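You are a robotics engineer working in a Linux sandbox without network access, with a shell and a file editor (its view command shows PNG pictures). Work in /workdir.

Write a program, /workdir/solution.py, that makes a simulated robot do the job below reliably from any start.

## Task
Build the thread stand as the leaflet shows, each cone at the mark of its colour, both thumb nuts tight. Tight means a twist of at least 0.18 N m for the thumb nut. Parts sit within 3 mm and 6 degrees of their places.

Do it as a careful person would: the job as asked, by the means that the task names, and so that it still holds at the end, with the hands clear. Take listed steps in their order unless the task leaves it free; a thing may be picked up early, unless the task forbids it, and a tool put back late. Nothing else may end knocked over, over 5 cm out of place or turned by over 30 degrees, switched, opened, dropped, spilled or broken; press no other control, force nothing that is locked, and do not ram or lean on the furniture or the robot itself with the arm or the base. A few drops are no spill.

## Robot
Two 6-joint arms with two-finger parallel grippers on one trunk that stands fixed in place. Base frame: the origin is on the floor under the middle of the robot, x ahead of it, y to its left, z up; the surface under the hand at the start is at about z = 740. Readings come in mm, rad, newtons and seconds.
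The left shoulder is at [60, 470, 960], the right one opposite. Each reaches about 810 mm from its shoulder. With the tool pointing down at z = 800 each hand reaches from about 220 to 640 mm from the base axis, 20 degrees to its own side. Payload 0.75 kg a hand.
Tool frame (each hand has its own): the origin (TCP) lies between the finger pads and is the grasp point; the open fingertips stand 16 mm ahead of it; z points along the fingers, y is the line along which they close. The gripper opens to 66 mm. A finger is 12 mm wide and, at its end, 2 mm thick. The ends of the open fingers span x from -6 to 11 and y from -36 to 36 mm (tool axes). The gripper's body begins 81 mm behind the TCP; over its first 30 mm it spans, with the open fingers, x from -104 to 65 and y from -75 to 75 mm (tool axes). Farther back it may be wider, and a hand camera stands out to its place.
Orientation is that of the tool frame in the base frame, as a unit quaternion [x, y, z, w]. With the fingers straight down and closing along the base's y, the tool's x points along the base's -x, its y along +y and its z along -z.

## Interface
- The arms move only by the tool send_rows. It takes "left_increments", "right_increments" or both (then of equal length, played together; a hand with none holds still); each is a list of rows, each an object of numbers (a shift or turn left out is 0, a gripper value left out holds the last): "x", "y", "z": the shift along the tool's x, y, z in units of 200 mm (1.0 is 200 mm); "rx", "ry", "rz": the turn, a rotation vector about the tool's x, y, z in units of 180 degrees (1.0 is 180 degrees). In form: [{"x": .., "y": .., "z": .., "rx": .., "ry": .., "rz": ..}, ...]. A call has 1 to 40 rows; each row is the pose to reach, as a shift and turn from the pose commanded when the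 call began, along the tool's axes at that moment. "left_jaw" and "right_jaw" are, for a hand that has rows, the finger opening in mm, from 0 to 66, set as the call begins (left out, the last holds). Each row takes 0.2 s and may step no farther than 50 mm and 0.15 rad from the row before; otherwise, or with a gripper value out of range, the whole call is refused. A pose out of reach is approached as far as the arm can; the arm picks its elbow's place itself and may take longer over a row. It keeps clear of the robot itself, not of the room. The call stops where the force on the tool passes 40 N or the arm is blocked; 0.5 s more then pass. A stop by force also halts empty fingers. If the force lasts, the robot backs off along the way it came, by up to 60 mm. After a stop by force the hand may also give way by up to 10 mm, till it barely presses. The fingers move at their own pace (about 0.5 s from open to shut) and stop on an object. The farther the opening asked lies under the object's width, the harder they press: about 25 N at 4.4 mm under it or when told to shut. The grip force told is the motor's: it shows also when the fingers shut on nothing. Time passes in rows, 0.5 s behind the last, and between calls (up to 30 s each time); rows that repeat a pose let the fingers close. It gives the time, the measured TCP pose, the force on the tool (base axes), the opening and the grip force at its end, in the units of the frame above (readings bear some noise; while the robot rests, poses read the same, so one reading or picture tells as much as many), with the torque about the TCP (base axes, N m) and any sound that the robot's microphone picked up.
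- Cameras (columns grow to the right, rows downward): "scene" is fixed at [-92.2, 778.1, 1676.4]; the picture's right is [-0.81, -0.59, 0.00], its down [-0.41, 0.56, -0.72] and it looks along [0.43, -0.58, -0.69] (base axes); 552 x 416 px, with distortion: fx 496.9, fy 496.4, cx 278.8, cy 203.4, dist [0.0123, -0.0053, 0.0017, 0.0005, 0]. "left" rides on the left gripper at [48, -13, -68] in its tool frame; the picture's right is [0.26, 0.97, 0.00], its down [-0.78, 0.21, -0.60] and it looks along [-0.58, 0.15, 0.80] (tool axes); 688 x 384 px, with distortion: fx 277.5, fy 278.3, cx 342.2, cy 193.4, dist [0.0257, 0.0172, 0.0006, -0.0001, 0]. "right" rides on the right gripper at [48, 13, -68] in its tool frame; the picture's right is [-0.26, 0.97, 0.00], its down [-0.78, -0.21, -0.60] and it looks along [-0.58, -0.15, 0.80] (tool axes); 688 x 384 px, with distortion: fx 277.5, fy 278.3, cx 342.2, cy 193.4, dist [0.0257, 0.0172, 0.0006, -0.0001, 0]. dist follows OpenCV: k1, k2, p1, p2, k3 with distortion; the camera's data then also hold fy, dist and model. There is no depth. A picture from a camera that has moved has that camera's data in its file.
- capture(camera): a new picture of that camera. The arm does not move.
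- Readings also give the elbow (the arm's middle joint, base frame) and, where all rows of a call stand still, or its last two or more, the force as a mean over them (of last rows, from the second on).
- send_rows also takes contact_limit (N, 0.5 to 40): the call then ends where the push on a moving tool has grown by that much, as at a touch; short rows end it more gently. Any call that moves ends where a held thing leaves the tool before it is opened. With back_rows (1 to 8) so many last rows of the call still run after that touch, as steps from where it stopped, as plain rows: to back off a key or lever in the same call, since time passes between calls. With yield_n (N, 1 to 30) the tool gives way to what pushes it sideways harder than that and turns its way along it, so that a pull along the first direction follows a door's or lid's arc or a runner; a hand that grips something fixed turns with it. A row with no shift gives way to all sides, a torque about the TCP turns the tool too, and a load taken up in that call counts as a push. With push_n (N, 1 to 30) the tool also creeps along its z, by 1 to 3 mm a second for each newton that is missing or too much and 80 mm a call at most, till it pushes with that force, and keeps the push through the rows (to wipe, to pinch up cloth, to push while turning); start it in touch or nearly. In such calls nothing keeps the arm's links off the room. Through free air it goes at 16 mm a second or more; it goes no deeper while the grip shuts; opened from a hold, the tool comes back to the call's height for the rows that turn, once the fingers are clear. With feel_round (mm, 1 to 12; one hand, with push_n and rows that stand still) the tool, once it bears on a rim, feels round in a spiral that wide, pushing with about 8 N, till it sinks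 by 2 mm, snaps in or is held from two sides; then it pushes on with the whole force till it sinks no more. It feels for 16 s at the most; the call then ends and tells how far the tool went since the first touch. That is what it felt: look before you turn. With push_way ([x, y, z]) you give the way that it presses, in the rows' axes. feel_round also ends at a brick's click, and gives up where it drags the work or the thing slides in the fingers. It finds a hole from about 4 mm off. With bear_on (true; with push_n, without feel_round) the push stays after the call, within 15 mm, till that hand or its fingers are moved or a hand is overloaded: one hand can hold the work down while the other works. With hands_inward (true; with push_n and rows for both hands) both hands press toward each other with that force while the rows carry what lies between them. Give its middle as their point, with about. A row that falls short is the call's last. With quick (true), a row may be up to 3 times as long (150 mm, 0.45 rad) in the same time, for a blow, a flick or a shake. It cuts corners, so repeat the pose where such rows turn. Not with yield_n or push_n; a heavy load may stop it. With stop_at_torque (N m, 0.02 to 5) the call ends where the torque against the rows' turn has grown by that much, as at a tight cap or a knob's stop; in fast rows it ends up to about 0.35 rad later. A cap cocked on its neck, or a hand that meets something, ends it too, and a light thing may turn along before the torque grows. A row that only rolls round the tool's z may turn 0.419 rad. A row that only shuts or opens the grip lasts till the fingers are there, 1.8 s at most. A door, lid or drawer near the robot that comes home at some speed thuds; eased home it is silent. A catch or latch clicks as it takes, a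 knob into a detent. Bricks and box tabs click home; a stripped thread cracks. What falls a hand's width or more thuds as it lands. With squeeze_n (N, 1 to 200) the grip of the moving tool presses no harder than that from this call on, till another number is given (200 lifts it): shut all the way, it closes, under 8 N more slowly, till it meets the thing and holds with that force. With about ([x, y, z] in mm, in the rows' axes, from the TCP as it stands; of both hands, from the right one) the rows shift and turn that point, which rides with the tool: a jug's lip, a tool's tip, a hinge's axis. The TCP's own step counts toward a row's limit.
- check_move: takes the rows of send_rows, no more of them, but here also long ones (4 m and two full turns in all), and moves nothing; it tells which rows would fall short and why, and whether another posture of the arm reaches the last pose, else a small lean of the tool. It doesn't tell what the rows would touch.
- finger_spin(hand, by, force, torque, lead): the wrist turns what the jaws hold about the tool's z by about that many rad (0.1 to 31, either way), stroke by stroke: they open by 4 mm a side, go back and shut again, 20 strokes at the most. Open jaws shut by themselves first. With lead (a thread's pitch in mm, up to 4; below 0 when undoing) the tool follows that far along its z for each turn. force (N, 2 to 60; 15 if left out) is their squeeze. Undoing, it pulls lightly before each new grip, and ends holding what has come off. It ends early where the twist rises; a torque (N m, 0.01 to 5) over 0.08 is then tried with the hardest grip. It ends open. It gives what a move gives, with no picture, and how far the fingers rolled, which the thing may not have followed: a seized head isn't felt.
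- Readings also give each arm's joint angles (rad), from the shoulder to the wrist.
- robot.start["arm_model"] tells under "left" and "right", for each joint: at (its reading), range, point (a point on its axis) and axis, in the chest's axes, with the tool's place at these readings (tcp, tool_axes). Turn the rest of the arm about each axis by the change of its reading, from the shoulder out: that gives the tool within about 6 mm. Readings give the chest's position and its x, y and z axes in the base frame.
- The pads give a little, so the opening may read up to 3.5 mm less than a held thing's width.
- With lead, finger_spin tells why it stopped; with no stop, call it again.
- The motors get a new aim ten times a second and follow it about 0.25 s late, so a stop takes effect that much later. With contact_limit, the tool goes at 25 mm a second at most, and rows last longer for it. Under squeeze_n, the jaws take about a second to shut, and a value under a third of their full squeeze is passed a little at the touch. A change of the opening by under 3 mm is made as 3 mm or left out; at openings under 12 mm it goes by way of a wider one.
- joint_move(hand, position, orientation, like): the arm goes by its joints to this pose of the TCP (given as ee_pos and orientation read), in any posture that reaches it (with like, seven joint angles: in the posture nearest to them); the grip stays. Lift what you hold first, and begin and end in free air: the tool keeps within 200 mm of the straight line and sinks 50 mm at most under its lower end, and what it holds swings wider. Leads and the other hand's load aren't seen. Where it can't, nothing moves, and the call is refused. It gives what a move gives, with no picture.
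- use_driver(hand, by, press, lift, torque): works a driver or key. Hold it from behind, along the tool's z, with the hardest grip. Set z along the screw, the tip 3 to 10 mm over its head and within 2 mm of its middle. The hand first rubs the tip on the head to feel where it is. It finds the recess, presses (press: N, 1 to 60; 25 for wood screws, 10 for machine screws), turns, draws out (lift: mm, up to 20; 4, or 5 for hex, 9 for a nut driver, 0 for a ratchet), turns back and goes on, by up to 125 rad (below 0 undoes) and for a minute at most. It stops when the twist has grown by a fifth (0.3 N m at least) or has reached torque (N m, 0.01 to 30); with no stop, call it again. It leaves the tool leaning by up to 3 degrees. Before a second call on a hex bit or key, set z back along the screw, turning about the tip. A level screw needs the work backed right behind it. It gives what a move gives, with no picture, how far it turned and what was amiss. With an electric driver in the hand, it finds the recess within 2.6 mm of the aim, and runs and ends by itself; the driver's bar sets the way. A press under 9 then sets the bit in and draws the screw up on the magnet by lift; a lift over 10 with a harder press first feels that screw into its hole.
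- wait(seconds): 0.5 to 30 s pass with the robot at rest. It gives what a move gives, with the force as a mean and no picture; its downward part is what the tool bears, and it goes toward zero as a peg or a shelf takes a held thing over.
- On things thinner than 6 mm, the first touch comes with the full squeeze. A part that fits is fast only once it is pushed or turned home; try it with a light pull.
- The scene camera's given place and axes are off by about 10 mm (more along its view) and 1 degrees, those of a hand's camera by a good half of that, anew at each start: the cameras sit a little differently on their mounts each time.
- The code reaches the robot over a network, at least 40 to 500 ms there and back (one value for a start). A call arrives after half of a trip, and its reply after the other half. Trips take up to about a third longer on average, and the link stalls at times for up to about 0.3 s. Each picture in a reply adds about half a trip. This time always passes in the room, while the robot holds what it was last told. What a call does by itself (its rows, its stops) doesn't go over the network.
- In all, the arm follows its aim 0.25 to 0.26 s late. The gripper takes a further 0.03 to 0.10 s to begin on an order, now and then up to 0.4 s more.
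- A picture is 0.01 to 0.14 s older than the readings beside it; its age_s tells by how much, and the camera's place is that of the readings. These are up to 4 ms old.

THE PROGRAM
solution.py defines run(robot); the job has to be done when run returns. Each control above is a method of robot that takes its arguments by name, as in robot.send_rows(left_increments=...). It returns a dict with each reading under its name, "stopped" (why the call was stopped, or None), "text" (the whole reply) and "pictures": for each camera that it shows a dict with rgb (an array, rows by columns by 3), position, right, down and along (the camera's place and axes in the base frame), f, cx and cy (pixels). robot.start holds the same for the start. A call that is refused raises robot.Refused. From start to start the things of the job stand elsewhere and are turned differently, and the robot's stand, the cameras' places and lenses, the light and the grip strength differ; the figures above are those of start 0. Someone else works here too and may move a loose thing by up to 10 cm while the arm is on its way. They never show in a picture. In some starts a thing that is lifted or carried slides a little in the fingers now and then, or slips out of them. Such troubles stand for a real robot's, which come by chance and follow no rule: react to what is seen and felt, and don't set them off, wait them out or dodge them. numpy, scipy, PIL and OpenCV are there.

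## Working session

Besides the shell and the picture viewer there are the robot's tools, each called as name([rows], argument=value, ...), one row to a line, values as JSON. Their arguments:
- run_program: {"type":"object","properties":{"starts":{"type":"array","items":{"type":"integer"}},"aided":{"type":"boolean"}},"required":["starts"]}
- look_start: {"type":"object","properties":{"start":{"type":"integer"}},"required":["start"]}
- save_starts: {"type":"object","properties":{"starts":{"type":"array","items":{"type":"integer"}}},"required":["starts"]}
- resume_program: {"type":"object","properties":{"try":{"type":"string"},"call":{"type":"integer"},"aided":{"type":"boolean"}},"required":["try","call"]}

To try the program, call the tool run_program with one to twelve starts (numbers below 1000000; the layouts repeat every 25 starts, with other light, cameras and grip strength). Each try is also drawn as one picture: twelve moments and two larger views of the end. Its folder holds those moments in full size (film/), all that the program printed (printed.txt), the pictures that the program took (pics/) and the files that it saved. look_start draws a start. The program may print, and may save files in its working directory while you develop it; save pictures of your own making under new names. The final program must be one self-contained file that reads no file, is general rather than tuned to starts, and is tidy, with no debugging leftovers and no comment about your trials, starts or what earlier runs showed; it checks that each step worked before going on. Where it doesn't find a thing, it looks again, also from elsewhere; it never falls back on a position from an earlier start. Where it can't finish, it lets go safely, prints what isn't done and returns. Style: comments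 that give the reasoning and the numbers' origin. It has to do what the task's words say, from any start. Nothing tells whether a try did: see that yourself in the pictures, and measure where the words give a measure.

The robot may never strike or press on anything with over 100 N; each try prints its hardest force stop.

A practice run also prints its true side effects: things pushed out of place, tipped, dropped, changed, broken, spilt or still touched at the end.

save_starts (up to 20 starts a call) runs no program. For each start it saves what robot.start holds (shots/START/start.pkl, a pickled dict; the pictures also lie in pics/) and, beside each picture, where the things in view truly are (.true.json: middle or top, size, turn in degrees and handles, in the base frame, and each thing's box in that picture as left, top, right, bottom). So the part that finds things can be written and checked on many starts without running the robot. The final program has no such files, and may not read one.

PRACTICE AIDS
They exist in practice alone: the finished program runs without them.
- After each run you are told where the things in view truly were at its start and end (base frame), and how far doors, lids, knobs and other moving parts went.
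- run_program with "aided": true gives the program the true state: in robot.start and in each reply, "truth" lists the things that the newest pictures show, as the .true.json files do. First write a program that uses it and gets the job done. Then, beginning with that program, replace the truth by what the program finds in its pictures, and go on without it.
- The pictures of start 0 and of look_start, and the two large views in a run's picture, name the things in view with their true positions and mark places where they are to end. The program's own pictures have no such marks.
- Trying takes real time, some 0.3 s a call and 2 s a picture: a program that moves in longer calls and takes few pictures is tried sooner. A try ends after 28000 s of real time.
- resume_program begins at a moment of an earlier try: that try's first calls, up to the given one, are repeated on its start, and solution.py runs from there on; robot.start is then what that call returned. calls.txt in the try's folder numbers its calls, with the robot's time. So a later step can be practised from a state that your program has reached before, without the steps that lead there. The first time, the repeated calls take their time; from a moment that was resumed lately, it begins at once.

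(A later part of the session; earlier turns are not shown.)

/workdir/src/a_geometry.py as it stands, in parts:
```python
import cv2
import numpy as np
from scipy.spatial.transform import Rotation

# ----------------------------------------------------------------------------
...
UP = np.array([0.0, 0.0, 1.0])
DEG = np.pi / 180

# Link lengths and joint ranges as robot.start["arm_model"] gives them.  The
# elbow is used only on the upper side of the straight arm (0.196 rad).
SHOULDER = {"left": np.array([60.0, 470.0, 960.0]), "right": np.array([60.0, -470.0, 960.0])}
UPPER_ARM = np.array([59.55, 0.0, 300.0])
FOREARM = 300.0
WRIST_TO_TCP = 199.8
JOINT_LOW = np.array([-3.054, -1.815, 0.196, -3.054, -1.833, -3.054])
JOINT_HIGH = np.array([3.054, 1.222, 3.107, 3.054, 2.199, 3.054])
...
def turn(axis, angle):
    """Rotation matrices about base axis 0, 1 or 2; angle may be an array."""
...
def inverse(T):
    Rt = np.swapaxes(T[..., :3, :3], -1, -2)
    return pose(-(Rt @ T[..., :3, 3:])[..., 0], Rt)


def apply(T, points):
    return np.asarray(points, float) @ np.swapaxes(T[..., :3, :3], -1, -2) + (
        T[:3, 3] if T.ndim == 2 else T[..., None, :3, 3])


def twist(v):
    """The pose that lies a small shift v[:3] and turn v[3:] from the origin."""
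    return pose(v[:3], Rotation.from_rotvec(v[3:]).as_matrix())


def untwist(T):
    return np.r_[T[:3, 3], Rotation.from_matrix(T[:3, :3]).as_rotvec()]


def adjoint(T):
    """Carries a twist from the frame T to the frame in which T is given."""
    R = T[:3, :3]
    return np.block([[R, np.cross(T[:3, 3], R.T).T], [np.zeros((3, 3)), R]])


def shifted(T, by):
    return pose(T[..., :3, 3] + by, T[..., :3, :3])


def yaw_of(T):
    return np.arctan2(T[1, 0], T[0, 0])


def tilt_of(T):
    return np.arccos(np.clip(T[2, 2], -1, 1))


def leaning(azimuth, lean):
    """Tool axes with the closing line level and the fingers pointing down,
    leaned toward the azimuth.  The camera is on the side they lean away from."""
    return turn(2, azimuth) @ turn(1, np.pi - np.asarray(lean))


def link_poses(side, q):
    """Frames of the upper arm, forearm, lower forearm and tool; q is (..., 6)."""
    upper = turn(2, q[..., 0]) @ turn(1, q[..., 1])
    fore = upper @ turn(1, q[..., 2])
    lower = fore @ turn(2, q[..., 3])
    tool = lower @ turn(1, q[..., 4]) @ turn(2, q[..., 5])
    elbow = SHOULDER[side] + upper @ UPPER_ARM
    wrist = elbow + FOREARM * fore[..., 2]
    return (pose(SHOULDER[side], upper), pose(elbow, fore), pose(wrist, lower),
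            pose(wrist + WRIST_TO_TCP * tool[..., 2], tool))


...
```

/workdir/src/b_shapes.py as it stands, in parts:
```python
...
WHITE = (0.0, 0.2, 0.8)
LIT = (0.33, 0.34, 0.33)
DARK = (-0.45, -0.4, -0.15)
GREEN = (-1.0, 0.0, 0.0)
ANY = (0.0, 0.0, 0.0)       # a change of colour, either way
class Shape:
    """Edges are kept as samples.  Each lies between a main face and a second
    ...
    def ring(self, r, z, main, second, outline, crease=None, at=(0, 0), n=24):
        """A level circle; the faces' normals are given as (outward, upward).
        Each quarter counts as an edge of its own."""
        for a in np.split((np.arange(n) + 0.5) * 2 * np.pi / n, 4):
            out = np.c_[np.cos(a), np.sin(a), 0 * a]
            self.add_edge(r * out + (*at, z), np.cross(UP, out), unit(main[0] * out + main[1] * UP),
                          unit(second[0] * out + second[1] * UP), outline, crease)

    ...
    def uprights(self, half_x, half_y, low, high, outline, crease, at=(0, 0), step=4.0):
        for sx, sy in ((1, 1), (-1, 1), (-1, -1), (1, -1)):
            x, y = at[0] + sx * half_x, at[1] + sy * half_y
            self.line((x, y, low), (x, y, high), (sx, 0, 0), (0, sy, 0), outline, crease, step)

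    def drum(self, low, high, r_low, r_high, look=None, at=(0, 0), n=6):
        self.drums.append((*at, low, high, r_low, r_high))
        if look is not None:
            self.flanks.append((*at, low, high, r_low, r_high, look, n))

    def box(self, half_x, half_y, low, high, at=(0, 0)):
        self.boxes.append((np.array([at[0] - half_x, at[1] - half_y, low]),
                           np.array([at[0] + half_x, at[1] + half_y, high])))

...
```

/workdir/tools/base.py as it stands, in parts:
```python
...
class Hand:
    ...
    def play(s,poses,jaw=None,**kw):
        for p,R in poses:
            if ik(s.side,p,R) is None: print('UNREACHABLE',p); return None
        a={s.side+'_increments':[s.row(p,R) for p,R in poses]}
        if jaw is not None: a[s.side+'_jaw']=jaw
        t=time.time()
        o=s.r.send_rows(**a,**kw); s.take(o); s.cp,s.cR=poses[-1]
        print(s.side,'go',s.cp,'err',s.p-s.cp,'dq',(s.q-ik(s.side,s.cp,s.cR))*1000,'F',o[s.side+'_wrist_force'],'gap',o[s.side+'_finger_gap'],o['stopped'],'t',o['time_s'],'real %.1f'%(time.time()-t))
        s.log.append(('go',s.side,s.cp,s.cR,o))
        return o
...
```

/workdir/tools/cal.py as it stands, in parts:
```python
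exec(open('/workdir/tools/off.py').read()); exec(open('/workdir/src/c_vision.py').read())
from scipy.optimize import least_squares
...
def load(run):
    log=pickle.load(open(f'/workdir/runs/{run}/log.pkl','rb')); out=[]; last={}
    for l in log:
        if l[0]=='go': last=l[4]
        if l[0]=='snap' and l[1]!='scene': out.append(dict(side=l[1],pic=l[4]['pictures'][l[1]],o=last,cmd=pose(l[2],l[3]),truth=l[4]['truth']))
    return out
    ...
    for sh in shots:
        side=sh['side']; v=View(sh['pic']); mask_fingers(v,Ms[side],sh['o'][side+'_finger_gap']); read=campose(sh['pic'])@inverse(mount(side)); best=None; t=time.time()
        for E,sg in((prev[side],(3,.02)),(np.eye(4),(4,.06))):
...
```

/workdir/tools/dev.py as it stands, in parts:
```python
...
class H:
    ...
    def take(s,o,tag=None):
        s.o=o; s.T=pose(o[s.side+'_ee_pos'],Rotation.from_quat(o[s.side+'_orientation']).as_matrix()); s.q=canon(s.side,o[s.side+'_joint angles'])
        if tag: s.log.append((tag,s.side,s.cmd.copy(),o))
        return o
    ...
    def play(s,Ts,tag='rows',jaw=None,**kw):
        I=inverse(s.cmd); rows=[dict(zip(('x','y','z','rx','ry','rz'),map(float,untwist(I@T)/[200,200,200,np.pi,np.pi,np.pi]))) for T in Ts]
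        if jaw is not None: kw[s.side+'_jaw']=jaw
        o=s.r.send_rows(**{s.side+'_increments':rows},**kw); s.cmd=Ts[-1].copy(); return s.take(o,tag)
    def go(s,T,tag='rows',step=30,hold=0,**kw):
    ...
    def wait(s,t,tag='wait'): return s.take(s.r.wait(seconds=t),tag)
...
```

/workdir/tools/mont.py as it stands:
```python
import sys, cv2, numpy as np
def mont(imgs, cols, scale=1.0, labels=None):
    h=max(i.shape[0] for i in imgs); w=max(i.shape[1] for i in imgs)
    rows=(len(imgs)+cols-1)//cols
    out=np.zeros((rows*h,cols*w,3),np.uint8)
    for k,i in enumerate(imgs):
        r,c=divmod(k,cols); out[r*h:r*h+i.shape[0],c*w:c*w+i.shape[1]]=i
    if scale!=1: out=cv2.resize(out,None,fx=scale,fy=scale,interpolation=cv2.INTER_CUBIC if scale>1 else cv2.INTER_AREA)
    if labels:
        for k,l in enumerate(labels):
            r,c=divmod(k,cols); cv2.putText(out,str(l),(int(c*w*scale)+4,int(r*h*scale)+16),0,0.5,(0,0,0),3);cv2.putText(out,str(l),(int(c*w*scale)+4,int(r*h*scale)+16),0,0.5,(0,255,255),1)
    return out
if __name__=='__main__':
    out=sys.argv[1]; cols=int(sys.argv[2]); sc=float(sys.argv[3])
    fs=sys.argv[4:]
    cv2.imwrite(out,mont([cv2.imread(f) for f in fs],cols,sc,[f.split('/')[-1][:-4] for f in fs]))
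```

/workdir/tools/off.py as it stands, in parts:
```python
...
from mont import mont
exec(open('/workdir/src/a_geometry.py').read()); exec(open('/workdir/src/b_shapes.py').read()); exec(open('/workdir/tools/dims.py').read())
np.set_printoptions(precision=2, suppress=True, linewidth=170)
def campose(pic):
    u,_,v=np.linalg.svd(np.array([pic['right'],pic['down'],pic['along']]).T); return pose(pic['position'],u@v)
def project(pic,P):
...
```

```bash
cd /workdir && mkdir -p old && cp -r src old/src0 && sed -i 's#/workdir/src/#/workdir/old/src0/#g' tools/off.py tools/cal.py && python3 - <<'EOF'
s=open('src/a_geometry.py').read()
s=s.replace('''import cv2
import numpy as np
from scipy.spatial.transform import Rotation
''','''import itertools

import cv2
import numpy as np
from scipy.sparse.csgraph import dijkstra
from scipy.spatial.transform import Rotation

''')
s=s.replace('''SHOULDER = {"left": np.array([60.0, 470.0, 960.0]), "right": np.array([60.0, -470.0, 960.0])}
''','')
s=s[:s.index('def link_poses')]+'''def link_poses(q):
    """Elbow, wrist and tool pose in the shoulder's frame, for joint angles (..., 6)."""
    upper = turn(2, q[..., 0]) @ turn(1, q[..., 1])
    fore = upper @ turn(1, q[..., 2])
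    tool = fore @ turn(2, q[..., 3]) @ turn(1, q[..., 4]) @ turn(2, q[..., 5])
    elbow = upper @ UPPER_ARM
    wrist = elbow + FOREARM * fore[..., 2]
    return elbow, wrist, pose(wrist + WRIST_TO_TCP * tool[..., 2], tool)


def forward(q):
    return link_poses(q)[2]


def joints_for(T):
    """Joint angles for tool poses in the shoulder's frame, with the wrist pitched
    down.  Beyond the reach the arm comes out straight, which is out of range."""
    w = T[..., :3, 3] - WRIST_TO_TCP * T[..., :3, 2]
    upper, crank = np.linalg.norm(UPPER_ARM), np.arctan2(UPPER_ARM[0], UPPER_ARM[2])
    bend = np.arccos(np.clip(((w * w).sum(-1) - upper ** 2 - FOREARM ** 2) / (2 * upper * FOREARM), -1, 1))
    waist = np.arctan2(w[..., 1], w[..., 0])
    shoulder = (np.arctan2(np.hypot(w[..., 0], w[..., 1]), w[..., 2]) - crank
                - np.arctan2(FOREARM * np.sin(bend), upper + FOREARM * np.cos(bend)))
    fore = turn(2, waist) @ turn(1, shoulder + bend + crank)
    M = np.swapaxes(fore, -1, -2) @ T[..., :3, :3]
    return np.stack([waist, shoulder, bend + crank, np.arctan2(M[..., 1, 2], M[..., 0, 2]),
                     np.arccos(np.clip(M[..., 2, 2], -1, 1)),
                     np.arctan2(M[..., 2, 1], -M[..., 2, 0])], -1)


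def in_range(q, margin=0.0):
    return ((q > JOINT_LOW + margin) & (q < JOINT_HIGH - margin)).all(-1)


def jacobian(q):
    """The tool's twist, in its own frame, for each joint's turn."""
    moved = inverse(forward(q)) @ forward(q + 1e-4 * np.eye(6))
    return np.c_[moved[:, :3, 3], Rotation.from_matrix(moved[:, :3, :3]).as_rotvec()].T / 1e-4


def polyline(corners, count):
    """count points on each leg of a line through the corners, with the last corner."""
    corners = np.asarray(corners, float)
    legs = [np.linspace(a, b, count, endpoint=False) for a, b in zip(corners, corners[1:])]
    return np.vstack(legs + [corners[-1:]])
'''
s=s.replace('''# Link lengths and joint ranges as robot.start["arm_model"] gives them.  The
# elbow is used only on the upper side of the straight arm (0.196 rad).''','''# Link lengths and joint ranges as robot.start["arm_model"] gives them.  Elbow and
# wrist stay bent a little: straight (0.196 and 0 rad), they would lose a freedom.''')
s=s.replace("JOINT_LOW = np.array([-3.054, -1.815, 0.196, -3.054, -1.833, -3.054])","JOINT_LOW = np.array([-3.054, -1.815, 0.27, -3.054, 0.12, -3.054])")
s=s.replace('''def shifted(T, by):
    return pose(T[..., :3, 3] + by, T[..., :3, :3])
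''','''def shifted(T, by):
    return pose(T[..., :3, 3] + by, T[..., :3, :3])


def raised(T, height):
    return shifted(T, np.multiply.outer(height, UP))


def backed(T, distance):
    """A tool pose, drawn back along its fingers."""
    return T @ pose(np.multiply.outer(distance, -UP))


def standing(x, y, z, yaw=0.0):
    return pose(np.stack(np.broadcast_arrays(x, y, z), -1), turn(2, yaw))
''')
open('src/a_geometry.py','w').write(s)
s=open('src/b_shapes.py').read()
s+='''
    def distance(self, points):
        """From points (n x 3) to the nearest solid body; below 0 inside it."""
        beyond = [np.maximum(low - points, points - high) for low, high in self.boxes]
        for x, y, low, high, r_low, r_high in self.drums:
            radius = np.interp(points[:, 2], (low, high), (r_low, r_high))
            slant = (high - low) / np.hypot(high - low, r_high - r_low)
            beyond.append(np.c_[(np.hypot(points[:, 0] - x, points[:, 1] - y) - radius) * slant,
                                np.maximum(low - points[:, 2], points[:, 2] - high)])
        return np.min([np.linalg.norm(np.maximum(b, 0), axis=1) + np.minimum(b.max(1), 0) for b in beyond], 0)

    def hulls(self):
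        """For each solid body, the points whose convex hull it is."""
        circle = turn(2, np.arange(12) * np.pi / 6)[:, :, 0]
        return ([np.array(list(itertools.product(*zip(low, high)))) for low, high in self.boxes]
                + [np.vstack([r_low * circle + (x, y, low), r_high * circle + (x, y, high)])
                   for x, y, low, high, r_low, r_high in self.drums])


# The parts, measured in calibrated close-ups.  Each stands on z = 0 with its middle
# on the z axis; the foot's and the bar's length lies along y.
SPINDLES = (110.0, 0.0, -110.0)
SOCKETS = (187.0, -187.0)
PLATE_TOP, SOCKET_TOP, SPINDLE_TOP = 14.2, 38.8, 115.0
HUB_TOP, HOLDER_TOP, NUT_TOP = 20.5, 33.8, 18.3
POST_SHOULDER, POST_TOP = 215.0, 237.0
BAR_TOP, REST_TOP, RACK_FLOOR = 7.8, 14.0, 8.0
RACK_SLOTS = (30.0, -30.0)
TOP, BOTTOM, OUTSIDE, INSIDE = (0, 1), (0, -1), (1, 0), (-1, 0)


def foot_shape():
    s = Shape()
    s.box(57.9, 204.8, 0, PLATE_TOP)
    s.frame(57.9, 204.8, PLATE_TOP, 1, WHITE, WHITE, step=6)
    s.frame(57.9, 204.8, 4.3, -1, WHITE, step=9)
    for y in SPINDLES:
        s.drum(PLATE_TOP, SPINDLE_TOP - 2, 4, 4, ANY, (0, y), n=12)
        s.ring(3.2, SPINDLE_TOP - 1, TOP, OUTSIDE, WHITE, None, (0, y), n=8)
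        for way in (1, -1):     # the ends of the colour mark on the front face
            end = y + 22 * way
            s.line((-57.9, end, 6.3), (-57.9, end, 12.2), (-1, 0, 0), (0.1, -way, 0), WHITE, WHITE, step=10)
    for y in SOCKETS:
        s.box(14, 14, PLATE_TOP, SOCKET_TOP - 3, (0, y))
        s.frame(9.5, 9.5, SOCKET_TOP - 2.5, 1, None, LIT, (0, y), hole=True, step=3)
    return s


def dish_shape():
    s = Shape()
    s.drum(0, 3, 52.5, 52.5)
    s.drum(3, HUB_TOP, 10.5, 10.5)
    s.ring(53.7, 7.9, TOP, (1, -0.3), WHITE, WHITE, n=72)
    s.ring(10.5, HUB_TOP, TOP, OUTSIDE, None, LIT)
    s.ring(4.3, HUB_TOP, TOP, INSIDE, LIT, LIT, n=16)
    return s


def holder_shape():
    s = Shape()
    s.drum(0, 12, 14, 14, DARK, n=3)
    s.drum(12, HOLDER_TOP, 14, 10.8, DARK)
    s.ring(14, 0, BOTTOM, OUTSIDE, DARK)
    s.ring(14, 12, (1, 0.2), OUTSIDE, DARK)
    s.ring(10.8, HOLDER_TOP, TOP, (1, 0.2), DARK, LIT)
    s.ring(3.9, HOLDER_TOP, TOP, INSIDE, LIT, LIT, n=12)
    return s


def nut_shape():
    s = Shape()
    s.drum(0, 6, 8, 8)
    s.drum(6, NUT_TOP, 13.7, 13.7, DARK, n=4)
    s.ring(8, 0, BOTTOM, OUTSIDE, DARK, n=16)
    s.ring(13.4, 6, BOTTOM, OUTSIDE, DARK)
    s.ring(13.4, NUT_TOP, TOP, OUTSIDE, DARK, LIT)
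    s.ring(2.9, NUT_TOP, TOP, INSIDE, LIT, LIT, n=12)
    return s


def post_shape():
    s = Shape()
    s.box(8, 8, 0, POST_SHOULDER)
    s.drum(POST_SHOULDER, POST_TOP - 1, 2.8, 2.8, ANY, n=5)
    for low, high in ((2, 70), (70, 140), (140, POST_SHOULDER)):
        s.uprights(8, 8, low, high, ANY, ANY, step=6)
    s.frame(8, 8, 0, -1, ANY, step=3)
    s.frame(8, 8, POST_SHOULDER, 1, ANY, ANY, step=3)
    return s


def cone_shape():
    s = Shape()
    s.drum(0.3, 32, 46, 25.4, GREEN)
    s.drum(32, 135, 23.4, 23.4, ANY, n=14)
    s.drum(135, 158, 23.4, 15)
    s.drum(158, 169, 13, 13, GREEN, n=3)
    s.ring(46, 0.3, (1, 1), BOTTOM, GREEN, n=48)
    s.ring(13, 169, TOP, OUTSIDE, ANY)
    s.ring(10.3, 169, TOP, INSIDE, LIT, LIT)
    return s


def bar_shape():
    s = Shape()
    s.box(12, 201.9, 0, BAR_TOP)
    s.frame(12, 201.9, BAR_TOP, 1, WHITE, WHITE)
    s.frame(12, 201.9, 0, -1, WHITE, step=8)
    for y in SOCKETS:
        s.ring(3.4, BAR_TOP, TOP, INSIDE, WHITE, WHITE, (0, y), n=12)
    for y in SPINDLES:
        s.ring(2, BAR_TOP, TOP, INSIDE, WHITE, WHITE, (0, y), n=8)
    return s


def rack_shape():
    """The black block in which the posts wait."""
    s = Shape()
    s.box(52, 22, 0, RACK_FLOOR)
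    s.frame(52, 22, RACK_FLOOR, 1, DARK)
    s.frame(52, 22, 0, -1, DARK)
    for x in RACK_SLOTS:
        s.box(14, 14, RACK_FLOOR, 32, (x, 0))
    return s


def rests_shape():
    """The two black blocks on which the bar waits."""
    s = Shape()
    for y in (70, -70):
        s.box(24, 16, 0, REST_TOP, (0, y))
    return s


def fingers_shape(gap):
    """The fingers' outline in the tool frame, as the hand's camera sees it."""
    s = Shape()
    for way in (1, -1):
        g = way * gap / 2
        s.line((8.1, g, 16), (-1.8, g, 16), (0, -way, 0), (0, 0, 1), DARK, step=1.5)
        s.line((-1.8, g, 16), (-21.9, g + 5.55 * way, -40), (0, -way, 0), (-1, 0, 0.25), DARK, step=2.5)
        s.line((8.1, g + 1.9 * way, 16), (14.4, g + 15.9 * way, -16), (1, 0, 0.25), (0, way, 0.4), DARK, step=1.5)
    return s


def hand_spheres(gap, tips):
    """Spheres (x, y, z, r) that fill the hand, in the tool frame.  The sizes follow the
    task's figures and pictures of one hand by the other."""
    g = gap / 2
    rods = [[(0, 0, -105, 27), (0, 0, -200, 34)],                   # motor and wrist
            [(-45, 0, -115, 14), (-80, 0, -110, 28)],               # bracket with its box
            [(54, -14, -76, 14), (54, 14, -76, 14)],                # camera
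            [(-8, -48, -84, 19), (-8, 48, -84, 19)], [(6, -48, -84, 19), (6, 48, -84, 19)]]     # rail
    for way in (1, -1):
        for x in (-13, 10):
            rods.append([(x / 4 + 2, way * (g + 9), -10, 7), (x, way * (g + 17), -45, 12),
                         (x, way * (g + 22), -72, 15)])
        if tips:
            rods.append([(3, way * (g + 1), 12, 5), (3, way * (g + 5), 0, 7)])
    return np.vstack([polyline(rod, max(1, round(np.linalg.norm(np.subtract(*rod[:2])) / 22))) for rod in rods])
'''
open('src/b_shapes.py','w').write(s)
EOF
cat > src/d_belief.py <<'EOF'
# ----------------------------------------------------------------------------
# What is known of all poses: one extended Kalman filter.
# ----------------------------------------------------------------------------

def spread(shift=0.0, lift=0.0, tilt=0.0, yaw=0.0):
    """The covariance of a twist: deviations in mm along and across z, and in degrees."""
    return np.diag([shift, shift, lift, tilt * DEG, tilt * DEG, yaw * DEG]) ** 2


class Belief:
    """The joint covariance of the errors of all frames.  The arms' calibration is
    part of it, so every picture of a known part also improves that."""

    def __init__(self):
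        self.frames = []
        self.covariance = np.zeros((0, 0))

    def enrol(self, frame):
        self.frames.append(frame)
        self.covariance = np.pad(self.covariance, (0, 6))
        return slice(len(self.covariance) - 6, len(self.covariance))

    def update(self, H, information, pull, noise):
        """Takes in normal equations for the twist H @ errors + noise."""
        reach = self.covariance @ H.T
        gain = reach @ np.linalg.inv(np.eye(6) + information @ (H @ reach + noise))
        step = gain @ pull
        self.covariance -= gain @ information @ reach.T
        self.covariance = (self.covariance + self.covariance.T) / 2
        for frame in self.frames:
            frame.correct(step[frame.block])


class Frame:
    """A pose relative to a parent frame (None: the room), with its error in the filter."""

    def __init__(self, belief, parent, local, covariance):
        self.belief, self.block = belief, belief.enrol(self)
        self.put(parent, local, covariance)

    def put(self, parent, local, covariance):
        """Sets the frame anew and forgets what was known of it."""
        self.parent, self.local = parent, local
        self.belief.covariance[self.block] = self.belief.covariance[:, self.block] = 0
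        self.loosen(covariance)

    def loosen(self, covariance):
        self.belief.covariance[self.block, self.block] += covariance

    def correct(self, step):
        self.local = self.local @ twist(step)

    def locate(self, parent=None):
        """The pose in the room, and its twist for each error of the filter."""
        if parent is None:
            parent = self.parent.locate() if self.parent else (np.eye(4), np.zeros((6, len(self.belief.covariance))))
        J = adjoint(inverse(self.local)) @ parent[1]
        J[:, self.block] += np.eye(6)
        return parent[0] @ self.local, J

    @property
    def pose(self):
        return self.parent.pose @ self.local if self.parent else self.local

    def rides_on(self, other):
        return self is other or self.parent is not None and self.parent.rides_on(other)
EOF
cat > src/e_arm.py <<'EOF'
# ----------------------------------------------------------------------------
# One arm: where its tool truly is, and how to get it to a pose.
# ----------------------------------------------------------------------------

class Trouble(Exception):
    """A step did not work; the job may try it again."""


# The true tool follows the readings to 0.3 mm once the shoulder's place, the
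# joints' zeros and the camera's mount are known.  Their spreads follow the task's
# figures: some millimetres and 2 to 6 degrees, and a good half of 10 mm and 1 degree.
SHOULDER_SPREAD = spread(6, 3, 0.4)
ZERO_SPREAD = np.diag([0.015, 0.010, 0.012, 0.035, 0.035, 0.030]) ** 2
MOUNT_SPREAD = spread(3.5, 6.5, 0.6, 0.8)
READING_NOISE = spread(0.2, 0.2, 0.06, 0.06)

# By friction and sag a joint rests off its command: by the first row after it turned
# forward, by the second after it turned back (rad).  Each free move refines these.
JOINT_LAG = np.array([[-0.003, 0.006, -0.006, -0.003, -0.003, -0.004],
                      [0.003, 0.038, 0.010, 0.003, 0.008, 0.004]])

FULL_GAP = 66.0


class Arm(Frame):
    """The tool's frame.  Its six errors in the filter are the joints' zeros."""

    def __init__(self, robot, side, belief):
        self.robot, self.side = robot, side
        self.shoulder = pose(np.add(robot.start["chest position"], robot.start["arm_model"][side]["point"][1]))
        super().__init__(belief, Frame(belief, None, self.shoulder, SHOULDER_SPREAD), None, ZERO_SPREAD)
        self.zeros = np.zeros(6)
        self.read(robot.start)
        picture = robot.start["pictures"][side]
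        axes = Rotation.from_matrix(np.array([picture[axis] for axis in ("right", "down", "along")]).T)
        mount = inverse(self.shoulder @ forward(self.q)) @ pose(picture["position"], axes.as_matrix())
        self.camera = Frame(belief, self, mount, MOUNT_SPREAD)
        self.aim, self.aim_known = self.q, False    # the commanded joint angles
        self.lag = JOINT_LAG.copy()
        self.load = None                            # the part in the fingers

    def correct(self, step):
        self.zeros = self.zeros + step

    def locate(self, q=None):
        q = (self.q if q is None else q) + self.zeros
        shoulder, J = self.parent.locate()
        J = adjoint(inverse(forward(q))) @ J
        J[:, self.block] += jacobian(q)
        return shoulder @ forward(q), J

    @property
    def pose(self):
        return self.tool(self.q)

    def tool(self, q):
        """The true tool poses at these joint readings."""
        return self.parent.pose @ forward(q + self.zeros)

    def joints(self, T):
        """The joint readings at which the tool truly is at these poses."""
        return joints_for(inverse(self.parent.pose) @ T) - self.zeros

    def spheres(self, q, gap, tips=True, load=None):
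        """Centres (..., n, 3) and radii of the spheres that fill the arm and its load."""
        elbow, wrist, tool = link_poses(q + self.zeros)
        hand = hand_spheres(gap, tips)
        if load is not None:
            hand = np.vstack([hand, np.c_[apply(load.local, load.kind.outline), np.zeros(len(load.kind.outline))]])
        links = np.moveaxis(polyline([elbow / 2, elbow, (elbow + wrist) / 2, wrist], 4), 0, -2)
        centres = np.concatenate([apply(tool, hand[:, :3]), links], -2)
        return apply(self.parent.pose, centres), np.r_[hand[:, 3], polyline([[45], [55], [35], [35]], 4)[:, 0]]

    def read(self, reply):
        reading = {key[len(self.side) + 1:]: value for key, value in reply.items() if key.startswith(self.side)}
        T = pose(reading["ee_pos"], Rotation.from_quat(reading["orientation"]).as_matrix())
        self.q = joints_for(inverse(self.shoulder) @ T)
        self.gap, self.grip_force = reading["finger_gap"], reading["gripper_force"]
        self.force, self.torque = np.array(reading["wrist_force"]), np.array(reading["wrist_torque"])

    def find_aim(self):
        """Rows count from the commanded pose, which a reading does not tell.  At the
        start and after a stop, a joint move to about the present pose fixes it."""
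        if not self.aim_known:
            self.aim = np.clip(self.q - self.lag.mean(0), JOINT_LOW, JOINT_HIGH)
            T = self.shoulder @ forward(self.aim)
            self.read(self.robot.joint_move(hand=self.side, position=T[:3, 3].tolist(),
                                            orientation=Rotation.from_matrix(T[:3, :3]).as_quat().tolist()))
            self.aim_known = True

    def send(self, aims, jaw=None, **options):
        """Commands these joint angles row by row.  Gives the reason if the call stops."""
        rows = []
        for before, after in zip([self.aim, *aims], aims):     # a row may take 50 mm and 0.15 rad
            step = untwist(inverse(forward(before)) @ forward(after))
            count = int(max(np.linalg.norm(step[:3]) / 46, np.linalg.norm(step[3:]) / 0.14)) + 1
            rows += list(np.linspace(before, after, count + 1)[1:])
        if jaw is not None:
            options[self.side + "_jaw"] = float(jaw)
        while rows:
            back = inverse(forward(self.aim))
            steps = np.array([untwist(back @ forward(q)) for q in rows[:40]])
            count = max(1, np.logical_and.accumulate(np.linalg.norm(steps[:, 3:], axis=1) < 2.8).sum())
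            steps = steps[:count] / np.repeat([200, np.pi], 3)
            options[self.side + "_increments"] = [dict(zip(("x", "y", "z", "rx", "ry", "rz"), step))
                                                  for step in steps.tolist()]
            reply = self.robot.send_rows(**options)
            self.read(reply)
            self.aim, rows = rows[count - 1], rows[count:]
            if reply["stopped"]:
                self.aim, self.aim_known = self.q - self.lag.mean(0), False
                return reply["stopped"]
        return None

    def follow(self, path, free=True, hold=0, jaw=None, **options):
        """Moves the joints along a path, one row a point.  Each joint's command leads
        it by its friction.  A move that may touch something teaches nothing of that."""
        lag, last, run, aims = self.q - self.aim, self.q, np.zeros(6), []
        for q in path:
            lag = np.clip(lag - 4 * (q - last), *self.lag)      # the lead turns round within a short way
            run = np.clip(run + q - last, -0.015, 0.015)
            aims.append(np.clip(q - lag, JOINT_LOW - 0.05, JOINT_HIGH))
            last = q
        self.loosen(np.eye(6) * 3e-7 * np.abs(last - self.q).max())     # what the calibration leaves out
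        stopped = self.send(aims + aims[-1:] * hold, jaw, **options)
        if stopped and free:
            raise Trouble(f"the {self.side} arm was stopped: {stopped}")
        if free and self.aim_known:
            lag = np.clip(self.q - self.aim, 2.5 * JOINT_LAG[0] - 0.02, 1.5 * JOINT_LAG[1] + 0.01)
            self.lag += 0.5 * (lag - self.lag) * np.array([run > 0.012, run < -0.012])
            self.lag = np.array([np.minimum(self.lag[0], lag), np.maximum(self.lag[1], lag)])
        return stopped

    def line(self, goal, step):
        """Joint angles along the straight way to a pose, step mm apart at most."""
        start = self.pose
        way = untwist(inverse(start) @ goal)
        count = int(max(np.linalg.norm(way[:3]), 200 * np.linalg.norm(way[3:])) / step) + 1
        path = self.joints(np.array([start @ twist(way * k / count) for k in range(1, count + 1)]))
        if not in_range(path, -0.03).all() or np.abs(np.diff([self.q, *path], axis=0)).max() > 1:
            raise Trouble(f"the {self.side} arm cannot go straight to {goal[:3, 3].round()}")
        return path

    def glide(self, goal, step=8.0, **options):
        return self.follow(self.line(goal, step), **options)

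    def miss(self, goal, point):
        """How far a point of the tool is from its place at the goal, in the room's axes."""
        return apply(self.pose, point) - apply(goal, point)

    def settle(self, goal, point, tolerance, height=1.5, tries=8):
        """Corrects until the point is within tolerance sideways and within height upward.
        The joints stick and slip by about a millimetre, so this may take a few goes."""
        for _ in range(tries):
            miss = self.miss(goal, point)
            if np.hypot(*miss[:2]) < tolerance and abs(miss[2]) < height:
                break
            self.glide(goal)

    def set_jaw(self, gap, squeeze=200.0):
        """Opens or shuts the fingers and waits for them."""
        self.send([self.aim] * (5 if squeeze < 200 else 2), gap, squeeze_n=float(squeeze))
EOF
```

```text
(no output)
```

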